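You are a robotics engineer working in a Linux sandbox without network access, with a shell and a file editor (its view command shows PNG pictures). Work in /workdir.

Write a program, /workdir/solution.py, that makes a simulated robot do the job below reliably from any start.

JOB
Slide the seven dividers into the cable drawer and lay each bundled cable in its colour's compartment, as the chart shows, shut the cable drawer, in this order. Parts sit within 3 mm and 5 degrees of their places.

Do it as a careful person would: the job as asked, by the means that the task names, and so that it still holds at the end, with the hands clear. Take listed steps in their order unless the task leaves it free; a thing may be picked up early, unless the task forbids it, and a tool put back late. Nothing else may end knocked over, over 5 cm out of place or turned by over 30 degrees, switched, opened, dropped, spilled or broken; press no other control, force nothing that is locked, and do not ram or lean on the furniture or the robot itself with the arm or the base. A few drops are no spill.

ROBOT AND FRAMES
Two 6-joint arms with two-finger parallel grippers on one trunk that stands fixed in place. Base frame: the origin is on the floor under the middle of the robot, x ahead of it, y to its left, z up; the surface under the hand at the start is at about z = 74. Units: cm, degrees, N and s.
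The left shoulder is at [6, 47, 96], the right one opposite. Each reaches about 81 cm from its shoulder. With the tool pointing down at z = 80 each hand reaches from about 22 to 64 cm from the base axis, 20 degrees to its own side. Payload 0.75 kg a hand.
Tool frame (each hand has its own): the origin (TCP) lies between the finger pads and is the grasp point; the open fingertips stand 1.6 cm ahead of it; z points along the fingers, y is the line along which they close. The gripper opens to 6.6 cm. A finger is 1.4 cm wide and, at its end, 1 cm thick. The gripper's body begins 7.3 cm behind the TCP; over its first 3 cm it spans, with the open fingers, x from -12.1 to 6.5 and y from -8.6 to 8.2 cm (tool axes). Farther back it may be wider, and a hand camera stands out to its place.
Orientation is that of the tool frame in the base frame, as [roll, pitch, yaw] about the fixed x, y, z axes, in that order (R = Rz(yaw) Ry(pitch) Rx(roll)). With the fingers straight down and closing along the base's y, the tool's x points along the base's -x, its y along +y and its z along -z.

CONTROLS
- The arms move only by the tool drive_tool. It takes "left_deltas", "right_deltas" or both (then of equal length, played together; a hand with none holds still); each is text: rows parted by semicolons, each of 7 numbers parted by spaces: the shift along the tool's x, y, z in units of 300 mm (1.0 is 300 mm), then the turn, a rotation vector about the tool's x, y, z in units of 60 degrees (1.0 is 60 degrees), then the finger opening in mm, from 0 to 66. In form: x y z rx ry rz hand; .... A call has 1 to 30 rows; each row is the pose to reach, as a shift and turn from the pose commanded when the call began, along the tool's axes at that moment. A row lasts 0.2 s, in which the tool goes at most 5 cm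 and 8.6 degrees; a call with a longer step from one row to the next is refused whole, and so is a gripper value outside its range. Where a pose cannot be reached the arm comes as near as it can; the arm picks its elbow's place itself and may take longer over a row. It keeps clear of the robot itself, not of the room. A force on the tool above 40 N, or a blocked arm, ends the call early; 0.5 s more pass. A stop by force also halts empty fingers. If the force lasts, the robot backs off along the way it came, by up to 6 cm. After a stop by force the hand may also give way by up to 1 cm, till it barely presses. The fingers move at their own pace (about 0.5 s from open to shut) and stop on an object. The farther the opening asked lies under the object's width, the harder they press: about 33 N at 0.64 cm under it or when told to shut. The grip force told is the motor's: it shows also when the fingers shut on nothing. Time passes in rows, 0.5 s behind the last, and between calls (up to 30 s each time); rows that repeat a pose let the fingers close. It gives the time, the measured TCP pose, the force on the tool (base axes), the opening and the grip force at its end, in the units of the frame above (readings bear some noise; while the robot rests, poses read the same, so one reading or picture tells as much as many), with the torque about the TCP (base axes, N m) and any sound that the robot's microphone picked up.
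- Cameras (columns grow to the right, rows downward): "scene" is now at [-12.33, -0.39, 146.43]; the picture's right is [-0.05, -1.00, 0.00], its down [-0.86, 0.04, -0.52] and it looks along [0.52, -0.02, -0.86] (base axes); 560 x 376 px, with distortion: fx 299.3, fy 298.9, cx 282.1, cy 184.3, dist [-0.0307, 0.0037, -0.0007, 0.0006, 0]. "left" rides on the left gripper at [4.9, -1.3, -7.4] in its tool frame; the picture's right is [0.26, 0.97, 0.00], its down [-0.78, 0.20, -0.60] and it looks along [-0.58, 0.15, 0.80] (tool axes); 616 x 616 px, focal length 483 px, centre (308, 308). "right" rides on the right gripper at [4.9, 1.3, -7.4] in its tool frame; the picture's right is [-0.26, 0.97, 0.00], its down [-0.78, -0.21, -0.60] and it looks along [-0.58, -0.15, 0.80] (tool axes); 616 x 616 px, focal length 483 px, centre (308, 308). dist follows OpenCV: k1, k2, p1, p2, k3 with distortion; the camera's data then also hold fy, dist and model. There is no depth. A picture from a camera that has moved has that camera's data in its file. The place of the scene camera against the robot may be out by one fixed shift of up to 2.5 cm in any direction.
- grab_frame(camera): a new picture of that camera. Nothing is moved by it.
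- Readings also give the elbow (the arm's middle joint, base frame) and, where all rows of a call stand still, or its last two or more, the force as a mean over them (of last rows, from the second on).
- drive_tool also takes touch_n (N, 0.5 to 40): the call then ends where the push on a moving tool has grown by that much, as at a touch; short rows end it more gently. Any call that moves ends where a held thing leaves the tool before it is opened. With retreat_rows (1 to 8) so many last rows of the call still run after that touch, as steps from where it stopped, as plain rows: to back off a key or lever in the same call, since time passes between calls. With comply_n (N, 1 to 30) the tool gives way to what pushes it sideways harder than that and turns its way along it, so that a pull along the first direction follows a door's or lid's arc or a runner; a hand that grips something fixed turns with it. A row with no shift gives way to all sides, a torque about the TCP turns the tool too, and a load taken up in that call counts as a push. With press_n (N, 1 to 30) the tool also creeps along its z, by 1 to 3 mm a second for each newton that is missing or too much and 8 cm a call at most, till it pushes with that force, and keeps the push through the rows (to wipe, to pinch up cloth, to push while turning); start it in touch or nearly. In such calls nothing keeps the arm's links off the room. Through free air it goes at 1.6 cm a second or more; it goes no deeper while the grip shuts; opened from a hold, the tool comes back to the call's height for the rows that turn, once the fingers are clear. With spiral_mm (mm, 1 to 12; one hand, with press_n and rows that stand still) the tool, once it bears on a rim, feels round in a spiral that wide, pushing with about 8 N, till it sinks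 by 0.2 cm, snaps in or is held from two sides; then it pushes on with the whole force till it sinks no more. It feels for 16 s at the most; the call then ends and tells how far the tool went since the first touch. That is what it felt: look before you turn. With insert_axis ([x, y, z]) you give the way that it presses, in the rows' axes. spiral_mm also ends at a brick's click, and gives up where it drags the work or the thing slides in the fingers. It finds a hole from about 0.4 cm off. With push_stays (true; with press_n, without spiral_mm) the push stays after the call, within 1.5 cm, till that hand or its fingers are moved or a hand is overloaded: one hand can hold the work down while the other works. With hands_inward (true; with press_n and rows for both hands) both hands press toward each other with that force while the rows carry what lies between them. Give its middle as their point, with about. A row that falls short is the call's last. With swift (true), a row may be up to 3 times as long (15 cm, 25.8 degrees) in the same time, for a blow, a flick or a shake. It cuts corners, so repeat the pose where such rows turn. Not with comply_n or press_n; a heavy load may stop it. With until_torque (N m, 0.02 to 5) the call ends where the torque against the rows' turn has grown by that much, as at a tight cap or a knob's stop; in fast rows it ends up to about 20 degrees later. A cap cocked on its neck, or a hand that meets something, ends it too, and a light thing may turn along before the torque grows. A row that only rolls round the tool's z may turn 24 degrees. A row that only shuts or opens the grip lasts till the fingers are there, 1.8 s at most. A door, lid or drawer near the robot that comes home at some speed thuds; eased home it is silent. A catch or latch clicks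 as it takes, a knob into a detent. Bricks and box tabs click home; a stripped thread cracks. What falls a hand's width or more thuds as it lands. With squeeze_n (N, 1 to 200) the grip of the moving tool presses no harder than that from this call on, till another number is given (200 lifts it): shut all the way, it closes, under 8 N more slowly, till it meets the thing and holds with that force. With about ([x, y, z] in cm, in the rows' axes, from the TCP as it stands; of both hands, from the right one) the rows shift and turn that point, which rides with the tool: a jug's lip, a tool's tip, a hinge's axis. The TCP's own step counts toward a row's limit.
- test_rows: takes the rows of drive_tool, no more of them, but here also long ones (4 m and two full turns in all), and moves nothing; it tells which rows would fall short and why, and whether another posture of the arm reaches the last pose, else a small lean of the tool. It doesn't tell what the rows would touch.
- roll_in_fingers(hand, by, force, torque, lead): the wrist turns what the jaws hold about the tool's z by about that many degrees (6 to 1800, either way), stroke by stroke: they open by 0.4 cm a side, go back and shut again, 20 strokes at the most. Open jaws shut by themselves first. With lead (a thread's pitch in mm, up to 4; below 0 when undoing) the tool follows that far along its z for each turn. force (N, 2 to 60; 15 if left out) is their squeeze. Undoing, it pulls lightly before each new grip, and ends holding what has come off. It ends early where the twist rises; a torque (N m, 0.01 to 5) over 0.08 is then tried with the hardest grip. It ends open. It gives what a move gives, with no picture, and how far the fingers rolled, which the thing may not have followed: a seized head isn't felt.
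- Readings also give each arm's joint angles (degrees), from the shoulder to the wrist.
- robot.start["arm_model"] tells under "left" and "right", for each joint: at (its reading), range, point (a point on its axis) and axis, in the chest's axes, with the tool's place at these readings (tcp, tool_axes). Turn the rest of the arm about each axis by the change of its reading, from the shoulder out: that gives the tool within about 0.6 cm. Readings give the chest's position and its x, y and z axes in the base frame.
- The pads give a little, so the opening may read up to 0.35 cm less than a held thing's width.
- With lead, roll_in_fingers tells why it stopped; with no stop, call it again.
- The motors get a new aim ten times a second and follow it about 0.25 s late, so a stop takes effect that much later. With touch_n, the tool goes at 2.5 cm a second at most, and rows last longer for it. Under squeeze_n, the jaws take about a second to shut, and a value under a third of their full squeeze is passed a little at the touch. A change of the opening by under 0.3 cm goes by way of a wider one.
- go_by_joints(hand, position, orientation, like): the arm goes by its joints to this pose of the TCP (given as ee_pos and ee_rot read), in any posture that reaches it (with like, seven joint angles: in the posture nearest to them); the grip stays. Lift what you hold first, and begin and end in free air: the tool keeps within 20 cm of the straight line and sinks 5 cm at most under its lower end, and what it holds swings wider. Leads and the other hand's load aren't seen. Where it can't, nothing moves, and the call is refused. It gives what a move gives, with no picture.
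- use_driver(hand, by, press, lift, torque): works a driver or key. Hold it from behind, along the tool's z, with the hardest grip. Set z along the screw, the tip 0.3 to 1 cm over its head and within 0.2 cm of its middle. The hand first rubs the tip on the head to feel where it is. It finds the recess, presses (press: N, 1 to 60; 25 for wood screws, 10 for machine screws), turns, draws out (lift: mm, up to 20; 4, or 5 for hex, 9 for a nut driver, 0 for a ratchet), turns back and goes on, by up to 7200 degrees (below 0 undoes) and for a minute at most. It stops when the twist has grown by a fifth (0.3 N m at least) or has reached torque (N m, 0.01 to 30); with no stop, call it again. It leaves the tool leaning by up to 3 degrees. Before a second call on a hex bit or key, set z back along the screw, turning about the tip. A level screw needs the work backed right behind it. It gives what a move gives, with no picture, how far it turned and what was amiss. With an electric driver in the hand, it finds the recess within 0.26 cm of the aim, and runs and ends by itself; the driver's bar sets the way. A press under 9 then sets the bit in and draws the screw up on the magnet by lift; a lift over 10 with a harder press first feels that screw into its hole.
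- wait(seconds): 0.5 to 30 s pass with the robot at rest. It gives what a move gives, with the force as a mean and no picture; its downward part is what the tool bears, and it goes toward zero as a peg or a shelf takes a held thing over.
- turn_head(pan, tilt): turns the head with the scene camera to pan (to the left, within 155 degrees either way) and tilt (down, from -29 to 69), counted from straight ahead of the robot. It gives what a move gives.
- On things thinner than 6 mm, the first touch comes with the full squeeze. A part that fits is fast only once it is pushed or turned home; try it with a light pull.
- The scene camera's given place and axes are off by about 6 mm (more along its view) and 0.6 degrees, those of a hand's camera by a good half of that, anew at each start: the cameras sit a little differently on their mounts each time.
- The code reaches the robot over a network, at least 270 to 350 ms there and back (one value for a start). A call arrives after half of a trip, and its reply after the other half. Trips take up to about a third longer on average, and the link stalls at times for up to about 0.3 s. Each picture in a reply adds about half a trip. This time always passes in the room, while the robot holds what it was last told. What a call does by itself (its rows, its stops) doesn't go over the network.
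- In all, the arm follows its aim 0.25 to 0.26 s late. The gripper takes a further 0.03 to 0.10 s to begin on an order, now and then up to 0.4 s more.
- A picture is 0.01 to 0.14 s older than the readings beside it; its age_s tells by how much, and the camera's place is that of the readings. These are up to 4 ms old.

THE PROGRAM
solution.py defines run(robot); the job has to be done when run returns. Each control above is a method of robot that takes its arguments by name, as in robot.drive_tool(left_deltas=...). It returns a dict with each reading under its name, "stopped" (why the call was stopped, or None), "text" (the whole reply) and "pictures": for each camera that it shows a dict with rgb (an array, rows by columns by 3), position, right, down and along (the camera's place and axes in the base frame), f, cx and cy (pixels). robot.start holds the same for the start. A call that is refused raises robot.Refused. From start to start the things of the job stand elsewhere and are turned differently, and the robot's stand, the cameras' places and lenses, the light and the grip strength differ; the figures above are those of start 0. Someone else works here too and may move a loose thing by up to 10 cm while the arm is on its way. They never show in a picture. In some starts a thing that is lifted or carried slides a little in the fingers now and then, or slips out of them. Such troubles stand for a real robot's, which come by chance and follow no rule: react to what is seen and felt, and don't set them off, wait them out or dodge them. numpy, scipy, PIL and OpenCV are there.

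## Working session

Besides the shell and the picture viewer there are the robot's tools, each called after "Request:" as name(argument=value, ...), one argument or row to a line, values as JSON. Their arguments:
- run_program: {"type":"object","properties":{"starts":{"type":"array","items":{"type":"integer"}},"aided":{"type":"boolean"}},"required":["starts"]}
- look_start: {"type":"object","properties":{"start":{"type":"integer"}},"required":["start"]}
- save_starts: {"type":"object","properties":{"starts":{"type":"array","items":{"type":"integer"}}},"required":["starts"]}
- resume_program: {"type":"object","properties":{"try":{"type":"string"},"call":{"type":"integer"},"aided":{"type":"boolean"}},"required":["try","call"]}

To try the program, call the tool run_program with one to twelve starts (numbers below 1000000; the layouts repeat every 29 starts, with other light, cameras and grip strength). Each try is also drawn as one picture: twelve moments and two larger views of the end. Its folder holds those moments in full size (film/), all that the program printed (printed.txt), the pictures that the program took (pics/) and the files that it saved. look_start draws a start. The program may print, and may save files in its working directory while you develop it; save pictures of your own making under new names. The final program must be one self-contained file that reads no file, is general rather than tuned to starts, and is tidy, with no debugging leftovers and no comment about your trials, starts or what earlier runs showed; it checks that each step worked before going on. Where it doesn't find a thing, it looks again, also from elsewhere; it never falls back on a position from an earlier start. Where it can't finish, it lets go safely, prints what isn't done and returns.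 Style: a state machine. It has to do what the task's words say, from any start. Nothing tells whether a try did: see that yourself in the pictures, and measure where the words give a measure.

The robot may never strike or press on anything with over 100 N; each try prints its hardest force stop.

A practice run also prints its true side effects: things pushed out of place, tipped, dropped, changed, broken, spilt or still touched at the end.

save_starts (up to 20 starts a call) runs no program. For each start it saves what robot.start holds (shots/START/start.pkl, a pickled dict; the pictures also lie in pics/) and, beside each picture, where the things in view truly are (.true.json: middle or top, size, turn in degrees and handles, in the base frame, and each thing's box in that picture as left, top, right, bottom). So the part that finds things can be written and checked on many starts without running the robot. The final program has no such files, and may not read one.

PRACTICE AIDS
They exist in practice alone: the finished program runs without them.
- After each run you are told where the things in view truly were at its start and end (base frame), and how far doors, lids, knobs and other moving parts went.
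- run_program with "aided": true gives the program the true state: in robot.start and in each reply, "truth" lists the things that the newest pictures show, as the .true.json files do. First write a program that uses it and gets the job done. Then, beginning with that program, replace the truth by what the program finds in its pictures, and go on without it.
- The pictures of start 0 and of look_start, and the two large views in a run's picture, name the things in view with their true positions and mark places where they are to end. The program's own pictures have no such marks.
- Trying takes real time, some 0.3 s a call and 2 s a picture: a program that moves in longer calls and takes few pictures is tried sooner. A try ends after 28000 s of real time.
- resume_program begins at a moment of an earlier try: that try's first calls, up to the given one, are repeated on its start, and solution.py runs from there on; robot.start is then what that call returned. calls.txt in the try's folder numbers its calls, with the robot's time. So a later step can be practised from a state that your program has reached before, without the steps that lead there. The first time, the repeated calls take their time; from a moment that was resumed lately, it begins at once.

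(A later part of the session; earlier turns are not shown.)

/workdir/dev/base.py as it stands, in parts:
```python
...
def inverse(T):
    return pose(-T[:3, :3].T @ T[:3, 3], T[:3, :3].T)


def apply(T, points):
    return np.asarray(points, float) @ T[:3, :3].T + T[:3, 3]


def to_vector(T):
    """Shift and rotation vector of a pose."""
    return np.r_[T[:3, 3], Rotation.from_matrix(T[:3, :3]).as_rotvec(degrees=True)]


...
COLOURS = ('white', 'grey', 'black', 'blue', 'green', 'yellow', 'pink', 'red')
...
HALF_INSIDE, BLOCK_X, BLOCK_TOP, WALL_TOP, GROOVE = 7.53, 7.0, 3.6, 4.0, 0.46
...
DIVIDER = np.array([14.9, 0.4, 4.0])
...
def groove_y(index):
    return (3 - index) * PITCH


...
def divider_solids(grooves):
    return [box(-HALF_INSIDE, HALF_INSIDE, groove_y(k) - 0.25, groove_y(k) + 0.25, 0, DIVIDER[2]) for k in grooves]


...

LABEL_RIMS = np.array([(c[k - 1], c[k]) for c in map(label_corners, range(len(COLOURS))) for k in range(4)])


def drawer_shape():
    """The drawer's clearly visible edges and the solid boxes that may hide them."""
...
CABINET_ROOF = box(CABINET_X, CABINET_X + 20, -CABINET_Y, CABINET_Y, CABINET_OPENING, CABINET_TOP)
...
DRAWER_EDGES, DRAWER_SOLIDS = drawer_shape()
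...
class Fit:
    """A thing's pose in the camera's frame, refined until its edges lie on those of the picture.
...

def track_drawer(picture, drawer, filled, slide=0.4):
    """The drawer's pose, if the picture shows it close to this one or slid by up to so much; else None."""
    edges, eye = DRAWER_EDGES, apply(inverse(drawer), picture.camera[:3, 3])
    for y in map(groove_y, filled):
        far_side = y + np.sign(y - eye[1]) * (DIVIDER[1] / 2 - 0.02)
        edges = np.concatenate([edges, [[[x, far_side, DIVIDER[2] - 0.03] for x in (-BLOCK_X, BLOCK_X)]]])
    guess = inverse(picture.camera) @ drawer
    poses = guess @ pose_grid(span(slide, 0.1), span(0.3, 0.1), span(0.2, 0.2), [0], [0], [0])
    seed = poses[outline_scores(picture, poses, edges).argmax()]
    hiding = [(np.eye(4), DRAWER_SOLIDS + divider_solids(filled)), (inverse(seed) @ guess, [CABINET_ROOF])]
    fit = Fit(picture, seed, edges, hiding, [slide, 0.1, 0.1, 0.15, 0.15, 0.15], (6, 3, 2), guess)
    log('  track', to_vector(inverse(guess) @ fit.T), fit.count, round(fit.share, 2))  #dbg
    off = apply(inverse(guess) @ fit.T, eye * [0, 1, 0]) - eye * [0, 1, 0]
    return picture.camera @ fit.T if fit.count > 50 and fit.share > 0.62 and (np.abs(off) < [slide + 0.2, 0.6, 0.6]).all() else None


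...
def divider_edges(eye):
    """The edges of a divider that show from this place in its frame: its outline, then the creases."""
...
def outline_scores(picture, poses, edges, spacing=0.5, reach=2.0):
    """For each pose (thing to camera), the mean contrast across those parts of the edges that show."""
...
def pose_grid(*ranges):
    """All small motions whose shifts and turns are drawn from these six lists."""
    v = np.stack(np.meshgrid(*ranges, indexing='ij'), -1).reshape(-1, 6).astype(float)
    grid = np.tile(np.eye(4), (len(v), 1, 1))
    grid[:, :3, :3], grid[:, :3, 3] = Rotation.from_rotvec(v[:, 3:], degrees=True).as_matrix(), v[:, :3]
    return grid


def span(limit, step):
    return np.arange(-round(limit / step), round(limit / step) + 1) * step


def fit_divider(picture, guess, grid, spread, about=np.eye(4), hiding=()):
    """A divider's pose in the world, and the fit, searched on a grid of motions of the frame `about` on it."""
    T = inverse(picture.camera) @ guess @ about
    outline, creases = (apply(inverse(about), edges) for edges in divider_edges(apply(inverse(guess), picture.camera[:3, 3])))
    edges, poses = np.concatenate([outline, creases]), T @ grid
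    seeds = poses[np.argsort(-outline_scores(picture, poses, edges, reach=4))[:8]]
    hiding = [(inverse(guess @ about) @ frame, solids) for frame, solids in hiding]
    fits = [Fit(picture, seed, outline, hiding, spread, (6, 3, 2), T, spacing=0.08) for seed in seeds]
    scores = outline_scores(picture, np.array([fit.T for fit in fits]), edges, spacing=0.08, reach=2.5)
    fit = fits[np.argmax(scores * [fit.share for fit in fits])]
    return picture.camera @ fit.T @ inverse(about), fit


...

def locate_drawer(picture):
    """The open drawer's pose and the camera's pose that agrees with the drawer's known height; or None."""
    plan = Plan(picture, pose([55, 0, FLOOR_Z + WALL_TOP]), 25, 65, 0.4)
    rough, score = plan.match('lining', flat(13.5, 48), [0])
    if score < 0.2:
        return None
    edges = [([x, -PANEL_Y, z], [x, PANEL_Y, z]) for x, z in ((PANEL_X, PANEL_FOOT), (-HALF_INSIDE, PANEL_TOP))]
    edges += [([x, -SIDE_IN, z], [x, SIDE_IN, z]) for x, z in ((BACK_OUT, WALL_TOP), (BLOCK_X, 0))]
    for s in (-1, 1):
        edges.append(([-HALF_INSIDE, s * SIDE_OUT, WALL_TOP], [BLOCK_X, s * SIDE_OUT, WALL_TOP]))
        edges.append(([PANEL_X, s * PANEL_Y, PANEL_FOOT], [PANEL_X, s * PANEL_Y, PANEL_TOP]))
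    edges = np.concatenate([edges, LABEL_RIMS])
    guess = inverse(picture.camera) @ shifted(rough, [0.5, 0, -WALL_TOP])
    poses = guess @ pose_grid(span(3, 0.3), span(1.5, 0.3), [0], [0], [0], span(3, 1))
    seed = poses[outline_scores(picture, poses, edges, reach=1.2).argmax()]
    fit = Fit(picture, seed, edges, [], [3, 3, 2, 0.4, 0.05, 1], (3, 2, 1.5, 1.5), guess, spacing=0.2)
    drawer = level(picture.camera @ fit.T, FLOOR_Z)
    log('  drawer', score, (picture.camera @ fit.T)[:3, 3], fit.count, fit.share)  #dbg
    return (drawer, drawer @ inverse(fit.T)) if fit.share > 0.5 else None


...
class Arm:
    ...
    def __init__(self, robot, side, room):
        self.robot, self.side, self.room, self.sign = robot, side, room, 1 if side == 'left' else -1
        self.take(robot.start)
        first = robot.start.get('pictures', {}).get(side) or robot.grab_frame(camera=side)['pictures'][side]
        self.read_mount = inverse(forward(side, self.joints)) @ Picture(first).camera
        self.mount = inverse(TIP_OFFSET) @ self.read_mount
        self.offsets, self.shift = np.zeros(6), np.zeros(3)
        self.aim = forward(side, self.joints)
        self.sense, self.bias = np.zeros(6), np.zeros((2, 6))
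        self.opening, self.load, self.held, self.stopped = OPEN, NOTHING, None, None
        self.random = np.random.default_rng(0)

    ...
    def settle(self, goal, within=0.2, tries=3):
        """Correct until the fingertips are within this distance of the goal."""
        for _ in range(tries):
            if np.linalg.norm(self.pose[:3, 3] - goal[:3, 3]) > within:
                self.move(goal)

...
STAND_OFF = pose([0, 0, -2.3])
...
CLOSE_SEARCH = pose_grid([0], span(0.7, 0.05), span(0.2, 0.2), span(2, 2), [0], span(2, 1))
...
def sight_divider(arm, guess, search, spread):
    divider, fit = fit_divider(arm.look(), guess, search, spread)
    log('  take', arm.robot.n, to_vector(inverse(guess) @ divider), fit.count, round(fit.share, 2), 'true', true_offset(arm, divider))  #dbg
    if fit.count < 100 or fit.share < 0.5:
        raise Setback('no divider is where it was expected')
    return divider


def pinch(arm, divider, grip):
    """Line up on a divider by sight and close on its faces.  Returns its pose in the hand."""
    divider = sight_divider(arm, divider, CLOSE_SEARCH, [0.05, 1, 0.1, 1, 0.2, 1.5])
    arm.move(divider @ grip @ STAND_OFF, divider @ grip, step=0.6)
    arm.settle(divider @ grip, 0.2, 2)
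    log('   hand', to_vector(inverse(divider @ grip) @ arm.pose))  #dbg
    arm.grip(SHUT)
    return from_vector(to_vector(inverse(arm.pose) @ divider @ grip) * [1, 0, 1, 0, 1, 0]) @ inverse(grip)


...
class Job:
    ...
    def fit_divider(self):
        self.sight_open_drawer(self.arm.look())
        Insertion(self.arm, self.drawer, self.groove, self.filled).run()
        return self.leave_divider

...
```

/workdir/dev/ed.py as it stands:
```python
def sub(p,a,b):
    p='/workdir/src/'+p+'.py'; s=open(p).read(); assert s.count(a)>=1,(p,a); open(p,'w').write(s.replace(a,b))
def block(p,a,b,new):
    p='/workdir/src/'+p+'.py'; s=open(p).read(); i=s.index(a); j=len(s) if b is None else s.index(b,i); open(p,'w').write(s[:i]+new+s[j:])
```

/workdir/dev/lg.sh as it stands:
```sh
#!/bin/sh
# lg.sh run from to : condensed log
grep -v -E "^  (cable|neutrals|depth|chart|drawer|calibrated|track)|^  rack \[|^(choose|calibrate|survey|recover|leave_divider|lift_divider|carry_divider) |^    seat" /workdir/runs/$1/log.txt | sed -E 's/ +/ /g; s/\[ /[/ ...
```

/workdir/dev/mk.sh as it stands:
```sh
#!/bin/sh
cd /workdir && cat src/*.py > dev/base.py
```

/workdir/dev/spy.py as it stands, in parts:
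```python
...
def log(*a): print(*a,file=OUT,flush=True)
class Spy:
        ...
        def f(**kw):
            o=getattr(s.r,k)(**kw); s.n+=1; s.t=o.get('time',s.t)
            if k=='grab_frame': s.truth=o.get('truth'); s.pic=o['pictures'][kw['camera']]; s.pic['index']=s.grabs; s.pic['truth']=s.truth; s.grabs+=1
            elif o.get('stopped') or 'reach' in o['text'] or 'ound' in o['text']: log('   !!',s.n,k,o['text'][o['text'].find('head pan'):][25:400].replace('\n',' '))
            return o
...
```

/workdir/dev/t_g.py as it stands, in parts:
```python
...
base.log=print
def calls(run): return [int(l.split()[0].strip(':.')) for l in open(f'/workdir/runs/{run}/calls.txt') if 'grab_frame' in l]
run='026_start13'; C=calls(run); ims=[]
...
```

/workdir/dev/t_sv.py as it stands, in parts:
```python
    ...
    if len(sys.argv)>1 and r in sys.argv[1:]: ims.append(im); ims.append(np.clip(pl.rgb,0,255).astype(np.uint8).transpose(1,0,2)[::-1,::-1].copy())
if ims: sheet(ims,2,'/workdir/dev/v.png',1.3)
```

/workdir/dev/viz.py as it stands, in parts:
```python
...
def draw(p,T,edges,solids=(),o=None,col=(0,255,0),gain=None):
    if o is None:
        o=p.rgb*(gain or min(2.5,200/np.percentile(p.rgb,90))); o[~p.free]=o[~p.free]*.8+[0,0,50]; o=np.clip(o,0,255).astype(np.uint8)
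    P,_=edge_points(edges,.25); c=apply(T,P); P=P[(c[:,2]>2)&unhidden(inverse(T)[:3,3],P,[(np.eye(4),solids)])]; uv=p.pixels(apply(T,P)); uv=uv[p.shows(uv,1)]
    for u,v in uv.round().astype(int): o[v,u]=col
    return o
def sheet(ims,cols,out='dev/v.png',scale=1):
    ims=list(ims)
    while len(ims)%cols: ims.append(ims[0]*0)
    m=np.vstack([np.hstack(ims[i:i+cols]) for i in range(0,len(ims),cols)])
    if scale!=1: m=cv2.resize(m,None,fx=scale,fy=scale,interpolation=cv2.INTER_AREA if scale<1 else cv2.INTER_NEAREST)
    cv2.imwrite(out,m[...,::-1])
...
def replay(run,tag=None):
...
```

```bash
cd /workdir && sed -n 1,58p src/d_vision.py; cat > dev/t_tr.py <<'E'
from viz import *
import base,sys,time
base.log=lambda *a:0
def calls(run): return [int(l.split()[0].strip(':.')) for l in open(f'/workdir/runs/{run}/calls.txt') if 'grab_frame' in l]
def phases(run):
    out=[];cur=None
    for l in open(f'/workdir/runs/{run}/log.txt'):
        if l[0] not in ' \n' and not l.startswith('SETBACK'):
            w=l.split()
            if len(w)!=3 or not w[1].isdigit(): continue
            if cur: out.append((cur,int(w[1])))
            cur=int(w[1]) if w[0]=='fit_divider' else None
    return out
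GROOVE_RIMS=np.array([([BLOCK_X,groove_y(k)+s*GROOVE/2,.2],[BLOCK_X,groove_y(k)+s*GROOVE/2,BLOCK_TOP-.2]) for k in range(7) for s in (-1,1)])
UP=LABEL_RIMS[np.abs(LABEL_RIMS[:,0,2]-LABEL_RIMS[:,1,2])>1]
def new(picture,drawer,filled,slide=.4,extra=(),both=True):
    edges, eye = np.concatenate([DRAWER_EDGES,*extra]), apply(inverse(drawer), picture.camera[:3, 3])
    for y in map(groove_y, filled):
        far_side = y + np.sign(y - eye[1]) * (DIVIDER[1] / 2 - 0.02)
        edges = np.concatenate([edges, [[[x, far_side, DIVIDER[2] - 0.03] for x in (-BLOCK_X, BLOCK_X)]]])
    guess = inverse(picture.camera) @ drawer
    poses = guess @ pose_grid(span(slide, 0.1), span(0.3, 0.1), span(0.2, 0.2), [0], [0], [0])
    sc=outline_scores(picture, poses, edges); seeds=list(poses[np.argsort(-sc)[:(4 if both else 1)]])+[guess]*both
    fits=[Fit(picture, seed, edges, [(np.eye(4), DRAWER_SOLIDS + divider_solids(filled)), (inverse(seed) @ guess, [CABINET_ROOF])], [slide, 0.1, 0.1, 0.15, 0.15, 0.15], (6, 3, 2), guess) for seed in seeds]
    fit=max(fits,key=lambda f:f.count)
    return picture.camera @ fit.T,fit.share
V=dict(old=dict(both=False),both=dict(),up=dict(extra=(UP,UP)),groove=dict(extra=(UP,GROOVE_RIMS)))
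res={k:[] for k in V}; sh={k:[] for k in V}
for run in sys.argv[1:]:
    C=calls(run); P=phases(run); G={}
    for t,a,k in replay(run,'track_drawer'):
        n=C[a[0].index]; ph=[i for i,(x,y) in enumerate(P) if x<n<=y]
        if ph: G.setdefault(ph[0],[]).append((n,a))
    for g in G.values():
        g=g[:7]
        if len(g)<3: continue
        for name,kw in V.items():
            prior=g[0][1][1]; pts=[]
            for n,a in g:
                prior,s=new(a[0],prior,a[2],**kw); sh[name].append(s); y=apply(inverse(prior),a[0].camera[:3,3])[1]; y=round(y/6)*6
                pts.append(apply(prior,[[7,y,4],[-7,y,4]]).ravel())
            d=np.diff(pts,axis=0); res[name]+=list(np.abs(d))
for k,v in res.items():
    v=np.array(v); print(k,len(v),'mean',v.mean(0)*10,'p95',np.percentile(v,95,axis=0),'max',v.max(0),'share',np.percentile(sh[k],[0,5,50]))
E
cd dev; (python3 t_tr.py 026_start13 026_start24 026_start1 > /tmp/a.txt &  python3 t_tr.py 026_start9 021_start3 021_start5 > /tmp/b.txt; wait); cat /tmp/a.txt /tmp/b.txt
```

```text
# ------------------------------------------------------------------ pictures and model fitting

class Picture:
    """A picture without distortion.  `camera` is its pose; `free` is False where fingers hide the view."""

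    def __init__(self, data):
        rgb = np.ascontiguousarray(data['rgb'])
        self.f, self.centre = float(data['f']), np.float32([data['cx'], data['cy']]) - 0.5
        if 'dist' in data:
            K = np.array([[self.f, 0, self.centre[0]], [0, data['fy'], self.centre[1]], [0, 0, 1]])
            square = np.array([[self.f, 0, self.centre[0]], [0, self.f, self.centre[1]], [0, 0, 1]])
            rgb = cv2.undistort(rgb, K, np.array(data['dist'], float), None, square)
        self.rgb = cv2.GaussianBlur(rgb.astype(np.float32), (0, 0), 0.6)
        axes = np.array([data['right'], data['down'], data['along']]).T
        self.camera = pose(data['position'], Rotation.from_matrix(axes).as_matrix())
        self.free = np.ones(rgb.shape[:2], bool)

    def pixels(self, points):
        """Where points given in the camera's frame fall."""
        return self.centre + self.f * points[..., :2] / np.maximum(points[..., 2:], 0.1)

    def project(self, points):
        return self.pixels(apply(inverse(self.camera), points))

    def shows(self, pixels, margin=4):
        (rows, columns), u, v = self.free.shape, pixels[..., 0], pixels[..., 1]
        inside = (u > margin) & (u < columns - 1 - margin) & (v > margin) & (v < rows - 1 - margin)
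        return inside & self.free[(v * inside).astype(int), (u * inside).astype(int)]

    def on_level(self, pixels, z):
        """The points at height z that these pixels look at."""
        rays = np.concatenate([(pixels - self.centre) / self.f, np.ones_like(pixels[..., :1])], -1)
        rays = rays @ self.camera[:3, :3].T
        return self.camera[:3, 3] + rays * (z - self.camera[2, 3]) / np.minimum(rays[..., 2:], -0.02)

    def outline_of(self, points, margin=0):
        """The pixels that a convex thing covers, given points on its edges."""
        covered, seen = np.zeros(self.free.shape, np.uint8), apply(inverse(self.camera), points)
        if (seen[:, 2] > 1).any():
            cv2.fillConvexPoly(covered, cv2.convexHull(self.pixels(seen[seen[:, 2] > 1]).round().astype(np.int32)), 1)
        return cv2.dilate(covered, np.ones((2 * margin + 1,) * 2, np.uint8)) > 0

    def mask(self, T, solids, margin=5):
        for solid in solids:
            self.free &= ~self.outline_of(apply(T, box_points(solid, 1.0)), margin)

    def mask_fingers(self, mount, gap, sides=(-1, 1)):
        hand = self.camera @ inverse(mount)
        self.free = ~np.any([self.outline_of(apply(hand, finger_points(FINGER, side, gap)), 5) for side in sides], axis=0)


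def sample(image, pixels):
    pixels = np.asarray(pixels, np.float32)
    grid = pixels.reshape(len(pixels), -1, 2)
    values = cv2.remap(image, grid, None, cv2.INTER_LINEAR, borderMode=cv2.BORDER_REPLICATE)
    return values.reshape(pixels.shape[:-1] + image.shape[2:])


old 118 mean [0.24 0.26 0.2  0.24 0.26 0.26] p95 [0.15 0.13 0.06 0.15 0.14 0.07] max [0.2  0.26 0.16 0.2  0.24 0.13] share [0.72 0.79 0.88]
both 118 mean [0.14 0.14 0.17 0.14 0.14 0.24] p95 [0.03 0.04 0.04 0.03 0.04 0.06] max [0.18 0.13 0.16 0.18 0.07 0.13] share [0.76 0.83 0.89]
up 118 mean [0.14 0.15 0.17 0.14 0.15 0.22] p95 [0.03 0.03 0.04 0.03 0.04 0.05] max [0.16 0.13 0.17 0.16 0.06 0.11] share [0.74 0.81 0.88]
groove 118 mean [0.13 0.15 0.17 0.13 0.15 0.23] p95 [0.03 0.04 0.04 0.03 0.04 0.06] max [0.16 0.13 0.17 0.17 0.06 0.11] share [0.77 0.83 0.9 ]
old 82 mean [0.21 0.34 0.18 0.21 0.36 0.23] p95 [0.05 0.25 0.04 0.05 0.23 0.05] max [0.2  0.28 0.1  0.2  0.25 0.07] share [0.78 0.82 0.89]
both 82 mean [0.13 0.15 0.15 0.13 0.18 0.22] p95 [0.03 0.04 0.03 0.03 0.04 0.05] max [0.05 0.06 0.05 0.05 0.07 0.07] share [0.78 0.84 0.9 ]
up 82 mean [0.13 0.15 0.15 0.13 0.17 0.21] p95 [0.03 0.04 0.03 0.03 0.04 0.05] max [0.05 0.06 0.05 0.05 0.07 0.07] share [0.78 0.83 0.9 ]
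groove 82 mean [0.14 0.15 0.15 0.14 0.18 0.22] p95 [0.03 0.04 0.03 0.03 0.04 0.05] max [0.05 0.06 0.05 0.05 0.07 0.07] share [0.78 0.85 0.9 ]
```

```bash
cd /workdir && python3 - <<'E'
import sys; sys.path.insert(0,'dev')
from ed import *
sub('c_shapes','''LABEL_RIMS = np.array([(c[k - 1], c[k]) for c in map(label_corners, range(len(COLOURS))) for k in range(4)])
''','''LABEL_RIMS = np.array([(c[k - 1], c[k]) for c in map(label_corners, range(len(COLOURS))) for k in range(4)])
GROOVE_RIMS = np.array([[[BLOCK_X, groove_y(k) + side * GROOVE / 2, z] for z in (0.2, BLOCK_TOP - 0.2)]
                        for k in range(7) for side in (-1, 1)])
''')
sub('e_drawer',"edges, eye = DRAWER_EDGES, apply(inverse(drawer), picture.camera[:3, 3])","edges, eye = np.concatenate([DRAWER_EDGES, GROOVE_RIMS]), apply(inverse(drawer), picture.camera[:3, 3])")
block('e_drawer',"    seed = poses[outline_scores(picture, poses, edges).argmax()]\n","    log('  track'",'''    seeds, hiding = [guess, *poses[np.argsort(-outline_scores(picture, poses, edges))[:4]]], DRAWER_SOLIDS + divider_solids(filled)
    fit = max((Fit(picture, seed, edges, [(np.eye(4), hiding), (inverse(seed) @ guess, [CABINET_ROOF])],
                   [slide, 0.1, 0.1, 0.15, 0.15, 0.15], (6, 3, 2), guess) for seed in seeds), key=lambda f: f.count)
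''')
E
sh dev/mk.sh; cat > dev/t_g.py <<'E'
from viz import *
import base
base.log=lambda *a:0
def calls(run): return [int(l.split()[0].strip(':.')) for l in open(f'/workdir/runs/{run}/calls.txt') if 'grab_frame' in l]
run='026_start13'; C=calls(run); ims=[]
for t,a,k in replay(run,'fit_divider'):
    n=C[a[0].index]
    if n in (64,358):
        p=a[0]; T,f=fit_divider(*a,**k); print(n,to_vector(inverse(a[1])@T),f.count,f.share)
        T2,f2=fit_divider(p,a[1],np.eye(4)[None],*a[3:],**k); print(n,to_vector(inverse(a[1])@T2),f2.count,f2.share)
        e=np.concatenate(divider_edges(apply(inverse(a[1]),p.camera[:3,3])))
        o=draw(p,inverse(p.camera)@T,e,col=(255,0,0)); o=draw(p,inverse(p.camera)@T2,e,o=o); ims.append(o[:400,100:500])
sheet(ims,2,'/workdir/dev/v.png',1.6)
E
cd dev; python3 t_g.py
```

```text
64 [-0.84  0.15 -0.43  1.    5.34 -0.39] 115 0.6609195402298851
64 [ 0.01  0.03  0.06 -0.21 -0.42  0.25] 127 0.9202898550724637
358 [-0.1   0.03  0.86 -1.68  0.34  1.24] 77 0.8850574712643678
358 [-0.03  0.08 -0.04  1.18 -0.04  1.14] 52 0.47706422018348627
```

View /workdir/dev/v.png

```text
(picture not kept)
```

```bash
cd /workdir && python3 - <<'E'
import sys; sys.path.insert(0,'dev')
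from ed import *
sub('f_divider',"    seeds = poses[np.argsort(-outline_scores(picture, poses, edges, reach=4))[:8]]\n","    seeds = [T, *poses[np.argsort(-outline_scores(picture, poses, edges, reach=4))[:8]]]\n")
sub('h_dividers','''    divider = sight_divider(arm, divider, CLOSE_SEARCH''','''    arm.settle(divider @ grip @ STAND_OFF, 0.45, 2)
    divider = sight_divider(arm, divider, CLOSE_SEARCH''')
E
sh dev/mk.sh; grep -n "GROOVE_RIMS" src/*.py | cut -c1-80; cd dev; python3 t_g.py; cd ..; dev/lg.sh 026_start13 1 2000 170 | awk '/^take_divider 364/,0' | grep -v -E "^ (held|felt|guess|rack)" | grep -v "^ sight [0-9]" | head -40
```

```text
src/c_shapes.py:42:GROOVE_RIMS = np.array([[[BLOCK_X, groove_y(k) + side * GROOV
src/e_drawer.py:69:    edges, eye = np.concatenate([DRAWER_EDGES, GROOVE_RIMS]),
64 [ 0.01  0.03  0.06 -0.21 -0.42  0.25] 127 0.9202898550724637
64 [ 0.01  0.03  0.06 -0.21 -0.42  0.25] 127 0.9202898550724637
358 [-0.1   0.03  0.86 -1.68  0.34  1.24] 77 0.8850574712643678
358 [-0.03  0.08 -0.04  1.18 -0.04  1.14] 52 0.47706422018348627
take_divider 364 661.1
 take 368 [0.01 0.12 -0.04 -5.15 -0.03 2.13] 136 0.84 true None
 hand [0.15 -1.05 -0.24 1.11 -0.31 1.51]
 gap 0.28 0.4 True
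fit_divider 375 689.5
SETBACK fit_divider the divider does not enter its groove 436
fit_divider 444 796.3
check_divider 477 846.4
 DIVIDER 6 right [-0.27 0.23] true [0. 0. 0. 0. 0.]
take_cable 479 848.0
 plan white left [0. -0.41] [0.44 0. -0.9] 4.8 spot None
 sight white 482 [-0.2 0. 1.] 0.77 true [-0.34 -0.08 -0.05 -1.29 2.3]
 hand [0.03 0.4 -0.07 -0.3 0.12 -0.04]
 gap 1.97
lay_cable 486 869.0
 drop [0. 0. 1.2]
 lowered [-0.08 -0.13 0. -0.08 0.41 0.28] 1.97
 opened 2.67 2.67
check_cable 494 885.8
 CABLE white left [-0.2 0.3 1.] 0.09 true [-0.6 0.1 -0.05 -1. 2.3]
SETBACK check_cable the white cable does not lie in its compartment 496
Traceback (most recent call last):
 File "solution.py", line 1588, in run
 state = state()
 File "solution.py", line 2100, in check_cable
 raise Setback(f'the {colour} cable does not lie in its compartment')
<run_path>.Setback: the white cable does not lie in its compartment

During handling of the above exception, another exception occurred:

Traceback (most recent call last):
 File "solution.py", line 2252, in dev_run
 try: job.run()
 ~~~~~~~^^
 File "solution.py", line 1591, in run
 log('SETBACK', state.__name__, trouble, self.robot.n); save_state(self) #dbg
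 ~~~~~~~~~~^^^^^^
 File "solution.py", line 2244, in save_state
 pickle.dump((st,[{k:v for k,v in a.__dict__.items() if k not in('robot','room')} for a in job.arms],job.room.groups,job.robot.D0),open(f'state{job.robot.n}.pkl','wb'))
 ~~~~~~~~~~~^^^^^^^^^^^^^^^^^^^^^^^^^^^^^^^^^^^^^^^^^^^^^^^^^^^^^^^^^^^^^^^^^^^^^^^^^^^^^^^^^^^^^^^^^^^^^^^^^^^^^^^^^^^^^^^^^^^^^^^^^^^^^^^^^^^^^^^^^^^^^^^^^^^^^^^^^^^^
```

```bash
cd /workdir && for r in 026_start1 026_start24; do echo == $r; dev/lg.sh $r 1 2000 170 | grep -v -E "^ (held|felt|guess|rack|take |gap 0.[23]|hand |sight [0-9]|File|  )" | head -70; done
```

```text
== 026_start1
take_divider 29 72.5
fit_divider 41 117.7
check_divider 64 151.4
 DIVIDER 0 right [0.06 0.1] true [0.2 0. 0. 0. 0.]
take_divider 66 153.5
fit_divider 76 181.5
check_divider 91 202.0
 DIVIDER 1 right [-0.05 0.1] true [0. 0. 0. 0. 0.]
take_divider 93 204.2
fit_divider 102 230.6
check_divider 115 249.2
 DIVIDER 2 right [-0.1 -0.07] true [0. 0. 0. 0. 0.]
take_divider 117 251.4
fit_divider 126 275.6
check_divider 137 292.4
 DIVIDER 3 right [-0.06 0.02] true [-0.1 0. 0. 0. 0.]
take_divider 139 295.0
fit_divider 150 320.0
check_divider 161 337.0
 DIVIDER 4 right [0.01 0.02] true [-0.1 0. 0. 0. 0.]
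take_divider 163 339.9
fit_divider 173 364.1
check_divider 190 387.2
 DIVIDER 5 right [-0.22 -0.24] true [0. 0. 0. 0. 0.]
take_divider 192 390.0
hand_over 200 408.8
 pass right [33.36 0. 86.] [-90. 20. 0.] [52.25 32.99 126.01 -17.49 -61.82 114.88]
 !! 204 drive_tool .0]
 travel off [-40.3 -11.9 141.1 2.6 0.6 -96.2] [-54.54 -2.78 147.77 19.18 -34.15 -144.54]
hand_over 216 446.2
 pass left [37.36 0. 86.] [90. 20. -0.] [-55.79 29.28 127.46 4.96 -54.59 -110.59]
fit_divider 232 486.2
check_divider 245 506.1
 DIVIDER 6 right [-0.2 0.04] true [0. 0. 0. 0. 0.]
take_cable 247 509.4
 plan grey right [0. -0.39] [0.53 0. -0.85] 4.8 spot None
 sight grey 249 [0.6 0.5 0.] 0.83 true [-0.62 0.05 -0.05 -1.6 2.3]
 gap 1.95
lay_cable 253 528.5
 drop [0.04 0.03 1.53]
SETBACK lay_cable the right arm cannot get there 259
Traceback (most recent call last):
<run_path>.Setback: the right arm cannot get there

During handling of the above exception, another exception occurred:

Traceback (most recent call last):
_pickle.PicklingError: Can't pickle <class '<run_path>.Arm'>: import of module '<run_path>' failed

== 026_start24
take_divider 29 70.8
fit_divider 38 106.0
check_divider 49 123.9
 DIVIDER 5 right [-0.09 -0.] true [0. 0. 0. 0. 0.]
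take_divider 51 126.0
fit_divider 60 152.5
check_divider 71 169.8
 DIVIDER 6 right [-0.24 0.03] true [0. 0. 0. 0. 0.]
take_divider 73 171.8
hand_over 81 186.0
 pass right [40.03 0. 86.] [-90. 20. 0.] [49.07 30.93 126.69 -6.12 -58.46 112.64]
fit_divider 97 228.2
check_divider 112 249.7
 DIVIDER 0 left [0.03 0.12] true None
take_divider 114 252.4
hand_over 124 272.7
 pass right [40.03 0. 86.] [-90. 20. 0.] [49.23 30.58 127.37 -5.51 -58.74 112.2]
fit_divider 139 313.7
check_divider 152 333.5
 DIVIDER 1 left [0.07 0.] true None
take_divider 154 336.0
hand_over 164 356.7
 pass right [40.03 0. 86.] [-90. 20. 0.] [49.23 30.84 126.71 -6.1 -58.39 112.6]
fit_divider 179 398.2
check_divider 194 420.9
 DIVIDER 2 left [-0.02 -0.07] true None
take_divider 196 423.3
hand_over 207 445.9
 pass right [40.03 0. 86.] [-90. 0. -30.] [29.91 44.54 106.82 -48.66 -71.11 -65.48]
fit_divider 223 495.3
check_divider 238 519.2
 DIVIDER 3 left [0.23 0.19] true None
take_divider 240 521.3
hand_over 249 542.0
 pass right [40.03 0. 86.] [-90. 0. -30.] [29.34 44.71 106.24 -50.55 -71.39 -65.22]
 !! 250 drive_tool 9]
 travel off [23. 11.2 129.9 -15.8 0.5 9.] [29.34 44.71 106.24 -50.55 -71.39 -65.22]
fit_divider 266 589.8
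 !! 297 stops so far: 1, the hardest at 40 N stopped in row 2 (left hand): the force on the tool passed its limit at 40 N 
SETBACK fit_divider the left arm was stopped 297
hand_over 304 650.3
 pass left [40.03 0. 86.] [90. 20. -0.] [-54.04 33.93 119.51 4.83 -54.97 -109.51]
 !! 318 drive_tool 9] stops so far: 1, the hardest at 40 N
 travel off [-36.66 -3.45 132.56 11.16 -0.87 -78.9] [-10.24 -38.12 124.08 -3.05 92.35 -8.95]
hand_over 320 695.9
 pass right [40.03 0. 86.] [-90. 20. 0.] [50.01 29.38 128.27 -3.19 -57.24 110.8]
fit_divider 336 735.0
check_divider 355 761.4
 DIVIDER 4 left [0.07 0.08] true None
take_cable 357 763.3
 plan white left [0. -0.43] [0.34 0. -0.94] 4.8 spot None
 sight white 359 [0.2 -0.4 -1.] 0.78 true None
 gap 2.11
lay_cable 363 777.5
 drop [0. 0. 0.6]
 lowered [-0.08 -0.56 0.1 -1.18 0.08 0.38] 2.11
 opened 2.79 2.8099999999999996
check_cable 371 795.2
 CABLE white left [-0.1 -0.1 0.] 0.7 true None
take_cable 373 797.1
 plan grey left [0. -0.43] [0.34 0. -0.94] 4.8 spot None
 sight grey 375 [0.7 -0.2 0.] 0.82 true None
SETBACK take_cable the left arm cannot get there 376
Traceback (most recent call last):
```

```bash
cd /workdir && dev/lg.sh 026_start24 1 2000 170 | awk '/^fit_divider 266/,/^SETBACK/' | grep -E "sight|!!" | cut -c1-110;  echo; dev/lg.sh 026_start9 1 2000 170 | grep -v -E "^ (held|guess|rack|take |gap 0.[23]|hand |sight [0-9]|File|  |opened|lowered)" | awk '/^Traceback/{exit} {print}' | grep -v -E "^(check_|lay_c|fit_d|take_d)"
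```

```text
 sight 268 [-8.74 0.01 6.97] [6.16 -0.03 6.76] True true None F [-15.9 17.3 -0.5]
 sight 270 [-7.48 -0.08 6.54] [7.42 -0.1 6.33] True true None F [-15.8 18.8 0.4]
 sight 272 [-7.34 -0.14 6.34] [7.56 -0.23 6.2] True true None F [16.5 -20.4 -4.]
 sight 274 [-7.21 -0.05 5.55] [7.69 -0.08 5.49] True true None F [4.2 -4.5 3.5]
 sight 276 [-7.23 -0.03 4.94] [7.67 -0.07 4.75] True true None F [-15.7 17.2 0.9]
 sight 278 [-7.5 -0.24 2.82] [7.39 -0.33 3.35] False true None F [-2.8 2.4 5.3]
 sight 280 [-7.36 -0.31 4.6] [7.52 -0.37 5.42] True true None F [14. -15.5 -5.]
 sight 282 [-7.41 0.31 5.08] [7.48 0.47 4.99] True true None F [-16.8 17.8 0.5]
 sight 284 [-7.37 0.22 4.88] [7.53 0.21 4.6] True true None F [-16.2 17.1 1.5]
 sight 286 [-7.31 0.13 3.76] [7.59 0.03 3.89] False true None F [-12.2 13.7 10.8]
 sight 288 [-7.38 0.18 4.71] [7.52 0.1 4.86] True true None F [14.8 -17.7 -3.4]
 sight 290 [-7.3 0.14 3.77] [7.6 0.17 3.88] False true None F [1.8 -1.7 10.6]
 sight 292 [-7.36 -0.02 4.89] [7.54 -0.1 5.04] True true None F [20.2 -22.3 -2.6]
 sight 294 [-7.46 -0.3 3.07] [7.4 -0.01 4.14] False true None F [-8.8 9. 6.1]
 sight 296 [-7.18 -0.29 4.77] [7.68 -0.07 5.73] True true [0.2 0.2 5. 1. 0.9] F [-5.4 6.9 -3.9]
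 !! 297 stops so far: 1, the hardest at 40 N stopped in row 2 (left hand): the force on the tool passed its li

 !! 39 drive_tool .0] stopped in row 5 (right hand): the held thing left the tool
SETBACK carry_divider the right hand lost what it held 39
find_stray 46 113.1
 STRAY 52 [39.65 -27.96 76.94] [-104.35 6.29 144.21] true (([41. , -29.3, 76.8]), ([0.03, -0.02, -0.14]), 36.0, 107, [75.3, 78.3])
take_stray 52 133.3
 stray grip right [-3. 0. -0. -9.66 107.22 -138.09] 3.9743874486954542 [0. 0. 1.4 0. 0. 1.4 -1. 0. 4.6]
 gap 3.75 3.9743874486954542 False
hand_over 59 156.2
 pass right [32.75 0. 86.] [-30. -20. -30.] [52.15 28.86 122.92 -14.58 -45.87 -97.7]
SETBACK fit_divider the drawer is not fully open 77
reopen 82 212.4
 felt 0.1 -0.3722745070901316 [12.6 10.7 -6.1]
 felt 0.45 -0.2831213859391664 [9.8 6.3 -6.1]
 slid 0.0 short 0.2831213859391664 F [9.8 6.3 -6.1]
SETBACK reopen the drawer is not fully open 90
reopen 95 246.3
 felt 0.1 -0.2855411291703456 [9.8 9.3 -7.1]
 felt 0.45 -0.09835586832525584 [11.4 10.1 -4.7]
 felt 0.8 0.1395615302106902 [10.5 7.2 -5.1]
 slid 0.0 short -0.1395615302106902 F [10.5 7.2 -5.1]
SETBACK reopen the drawer is not fully open 104
reopen 109 281.6
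 felt 0.1 0.019397979236278725 [10.6 9.5 -5.]
 felt 0.45 0.16210930786654973 [10.5 9.7 -5.4]
 felt 0.8 0.2606874268845947 [13. 9.9 -5.2]
 felt 1.15 0.4836301794511216 [10.8 9.1 -4.]
 slid 0.0 short -0.4836301794511216 F [10.8 9.1 -4.]
 DIVIDER 0 left [-0.1 0.02] true [0.3 0. 0. 0. 0.]
 DIVIDER 2 right [0.04 0.09] true [0.2 0. 0. 0. 0.]
 DIVIDER 3 right [0.01 0.04] true [0.1 0. 0. 0. 0.]
 DIVIDER 4 right [0.11 0.07] true [0.1 0. 0. 0. 0.]
 DIVIDER 5 right [-0.02 0.03] true [0. 0. 0. 0. 0.]
 DIVIDER 6 right [-0.27 0.09] true [0. 0. 0. 0. 0.]
hand_over 283 619.6
 pass right [32.75 0. 90.] [-90. -20. -30.] [41.21 27.7 123.23 -40.83 -61.29 -87.12]
 DIVIDER 1 left [-0.02 -0.07] true [0. 0. 0. 0. 0.]
take_cable 314 686.4
 plan white left [0. -0.43] [0.34 0. -0.94] 4.8 spot None
 sight white 316 [0.2 -0.2 0.] 0.79 true [-0.26 0.14 -0.05 0.33 2.3]
 gap 2.01
 drop [0. 0. 0.8]
 CABLE white left [-0.2 0. 2.] 0.76 true None
take_cable 330 718.6
 plan black left [0. -0.41] [0.44 0. -0.9] 4.8 spot None
 sight black 332 [0.8 -0.3 5.] 0.81 true None
 gap 1.89
 drop [-0.8 0. 1.2]
 CABLE black left [-0.6 0.1 3.] 0.6 true [-0.5 0.1 -0.05 2. 2.4]
take_cable 346 754.0
 plan blue right [0. -0.43] [0.34 0. -0.94] 4.8 spot None
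 sight blue 349 [0.1 -0.1 -3.] 0.72 true [-0.45 -0.02 -0.05 0.33 2.3]
 gap 1.92
 drop [-1.4 0. 1.]
 CABLE blue right [-1.6 -0.1 1.] 0.57 true None
take_cable 363 796.3
 plan green right [0. -0.43] [0.34 0. -0.94] 4.8 spot None
 sight green 365 [0.2 0. 3.] 0.8 true None
 gap 1.91
 drop [0. 0. 1.2]
 CABLE green right [-0.1 0. 2.] 0.7 true None
take_cable 379 831.7
 plan grey right [0. -0.45] [0.26 0. -0.97] 4.8 spot [27.75 0.]
 sight grey 381 [0.2 -0.2 0.] 0.78 true None
 gap 1.92
 drop [0. 0. 0.2]
take_cable 392 865.6
 plan grey left [0. -0.43] [0.34 0. -0.94] 4.8 spot None
 sight grey 395 [0.4 -0.1 4.] 0.84 true None
 gap 1.96
 drop [0. 0. 1.]
 CABLE grey left [-0.3 0.1 2.] 0.82 true None
take_cable 409 904.0
 plan yellow left [0. -0.45] [0.26 0. -0.97] 4.8 spot [27.75 0.]
 sight yellow 411 [0.1 0. 4.] 0.74 true None
 gap 1.9
 drop [0. 0. 0.2]
take_cable 422 933.7
 plan yellow right [0. -0.43] [0.34 0. -0.94] 4.8 spot None
 sight yellow 425 [-0. -0.4 3.] 0.62 true None
 gap 1.9
 drop [0. 0. 1.]
 CABLE yellow right [0. 0. 2.] 0.7 true None
take_cable 439 971.5
 plan red left [0. -0.45] [0.26 0. -0.97] 4.8 spot [27.75 0.]
 sight red 442 [0. 0. 0.] 0.72 true None
 gap 1.9
 drop [0. 0. 0.2]
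take_cable 453 1013.4
 plan red right [0. -0.43] [0.34 0. -0.94] 4.8 spot None
 sight red 456 [-0. -0.2 9.] 0.6 true None
 gap 1.88
 drop [0. 0. 1.]
 CABLE red right [0.3 -0.2 5.] 0.66 true None
take_cable 470 1050.9
make_room 470 1050.9
 slid 8.0 short 1.0668462666260845 F [-10.1 -5.6 5.3]
take_cable 475 1070.4
 plan pink right [0. -0.45] [0.26 0. -0.97] 4.8 spot [32.75 0.]
 sight pink 477 [0. 0. -4.] 0.59 true [-0.05 0.1 -0.05 -0.67 2.3]
 gap 1.94
 drop [0. 0. 0.2]
reopen 488 1100.4
 felt 0.1 -0.9095649007795675 [10.4 5.8 -3.]
 slid 0.0 short 0.9095649007795675 F [10.4 5.8 -3.]
SETBACK reopen the drawer is not fully open 496
```

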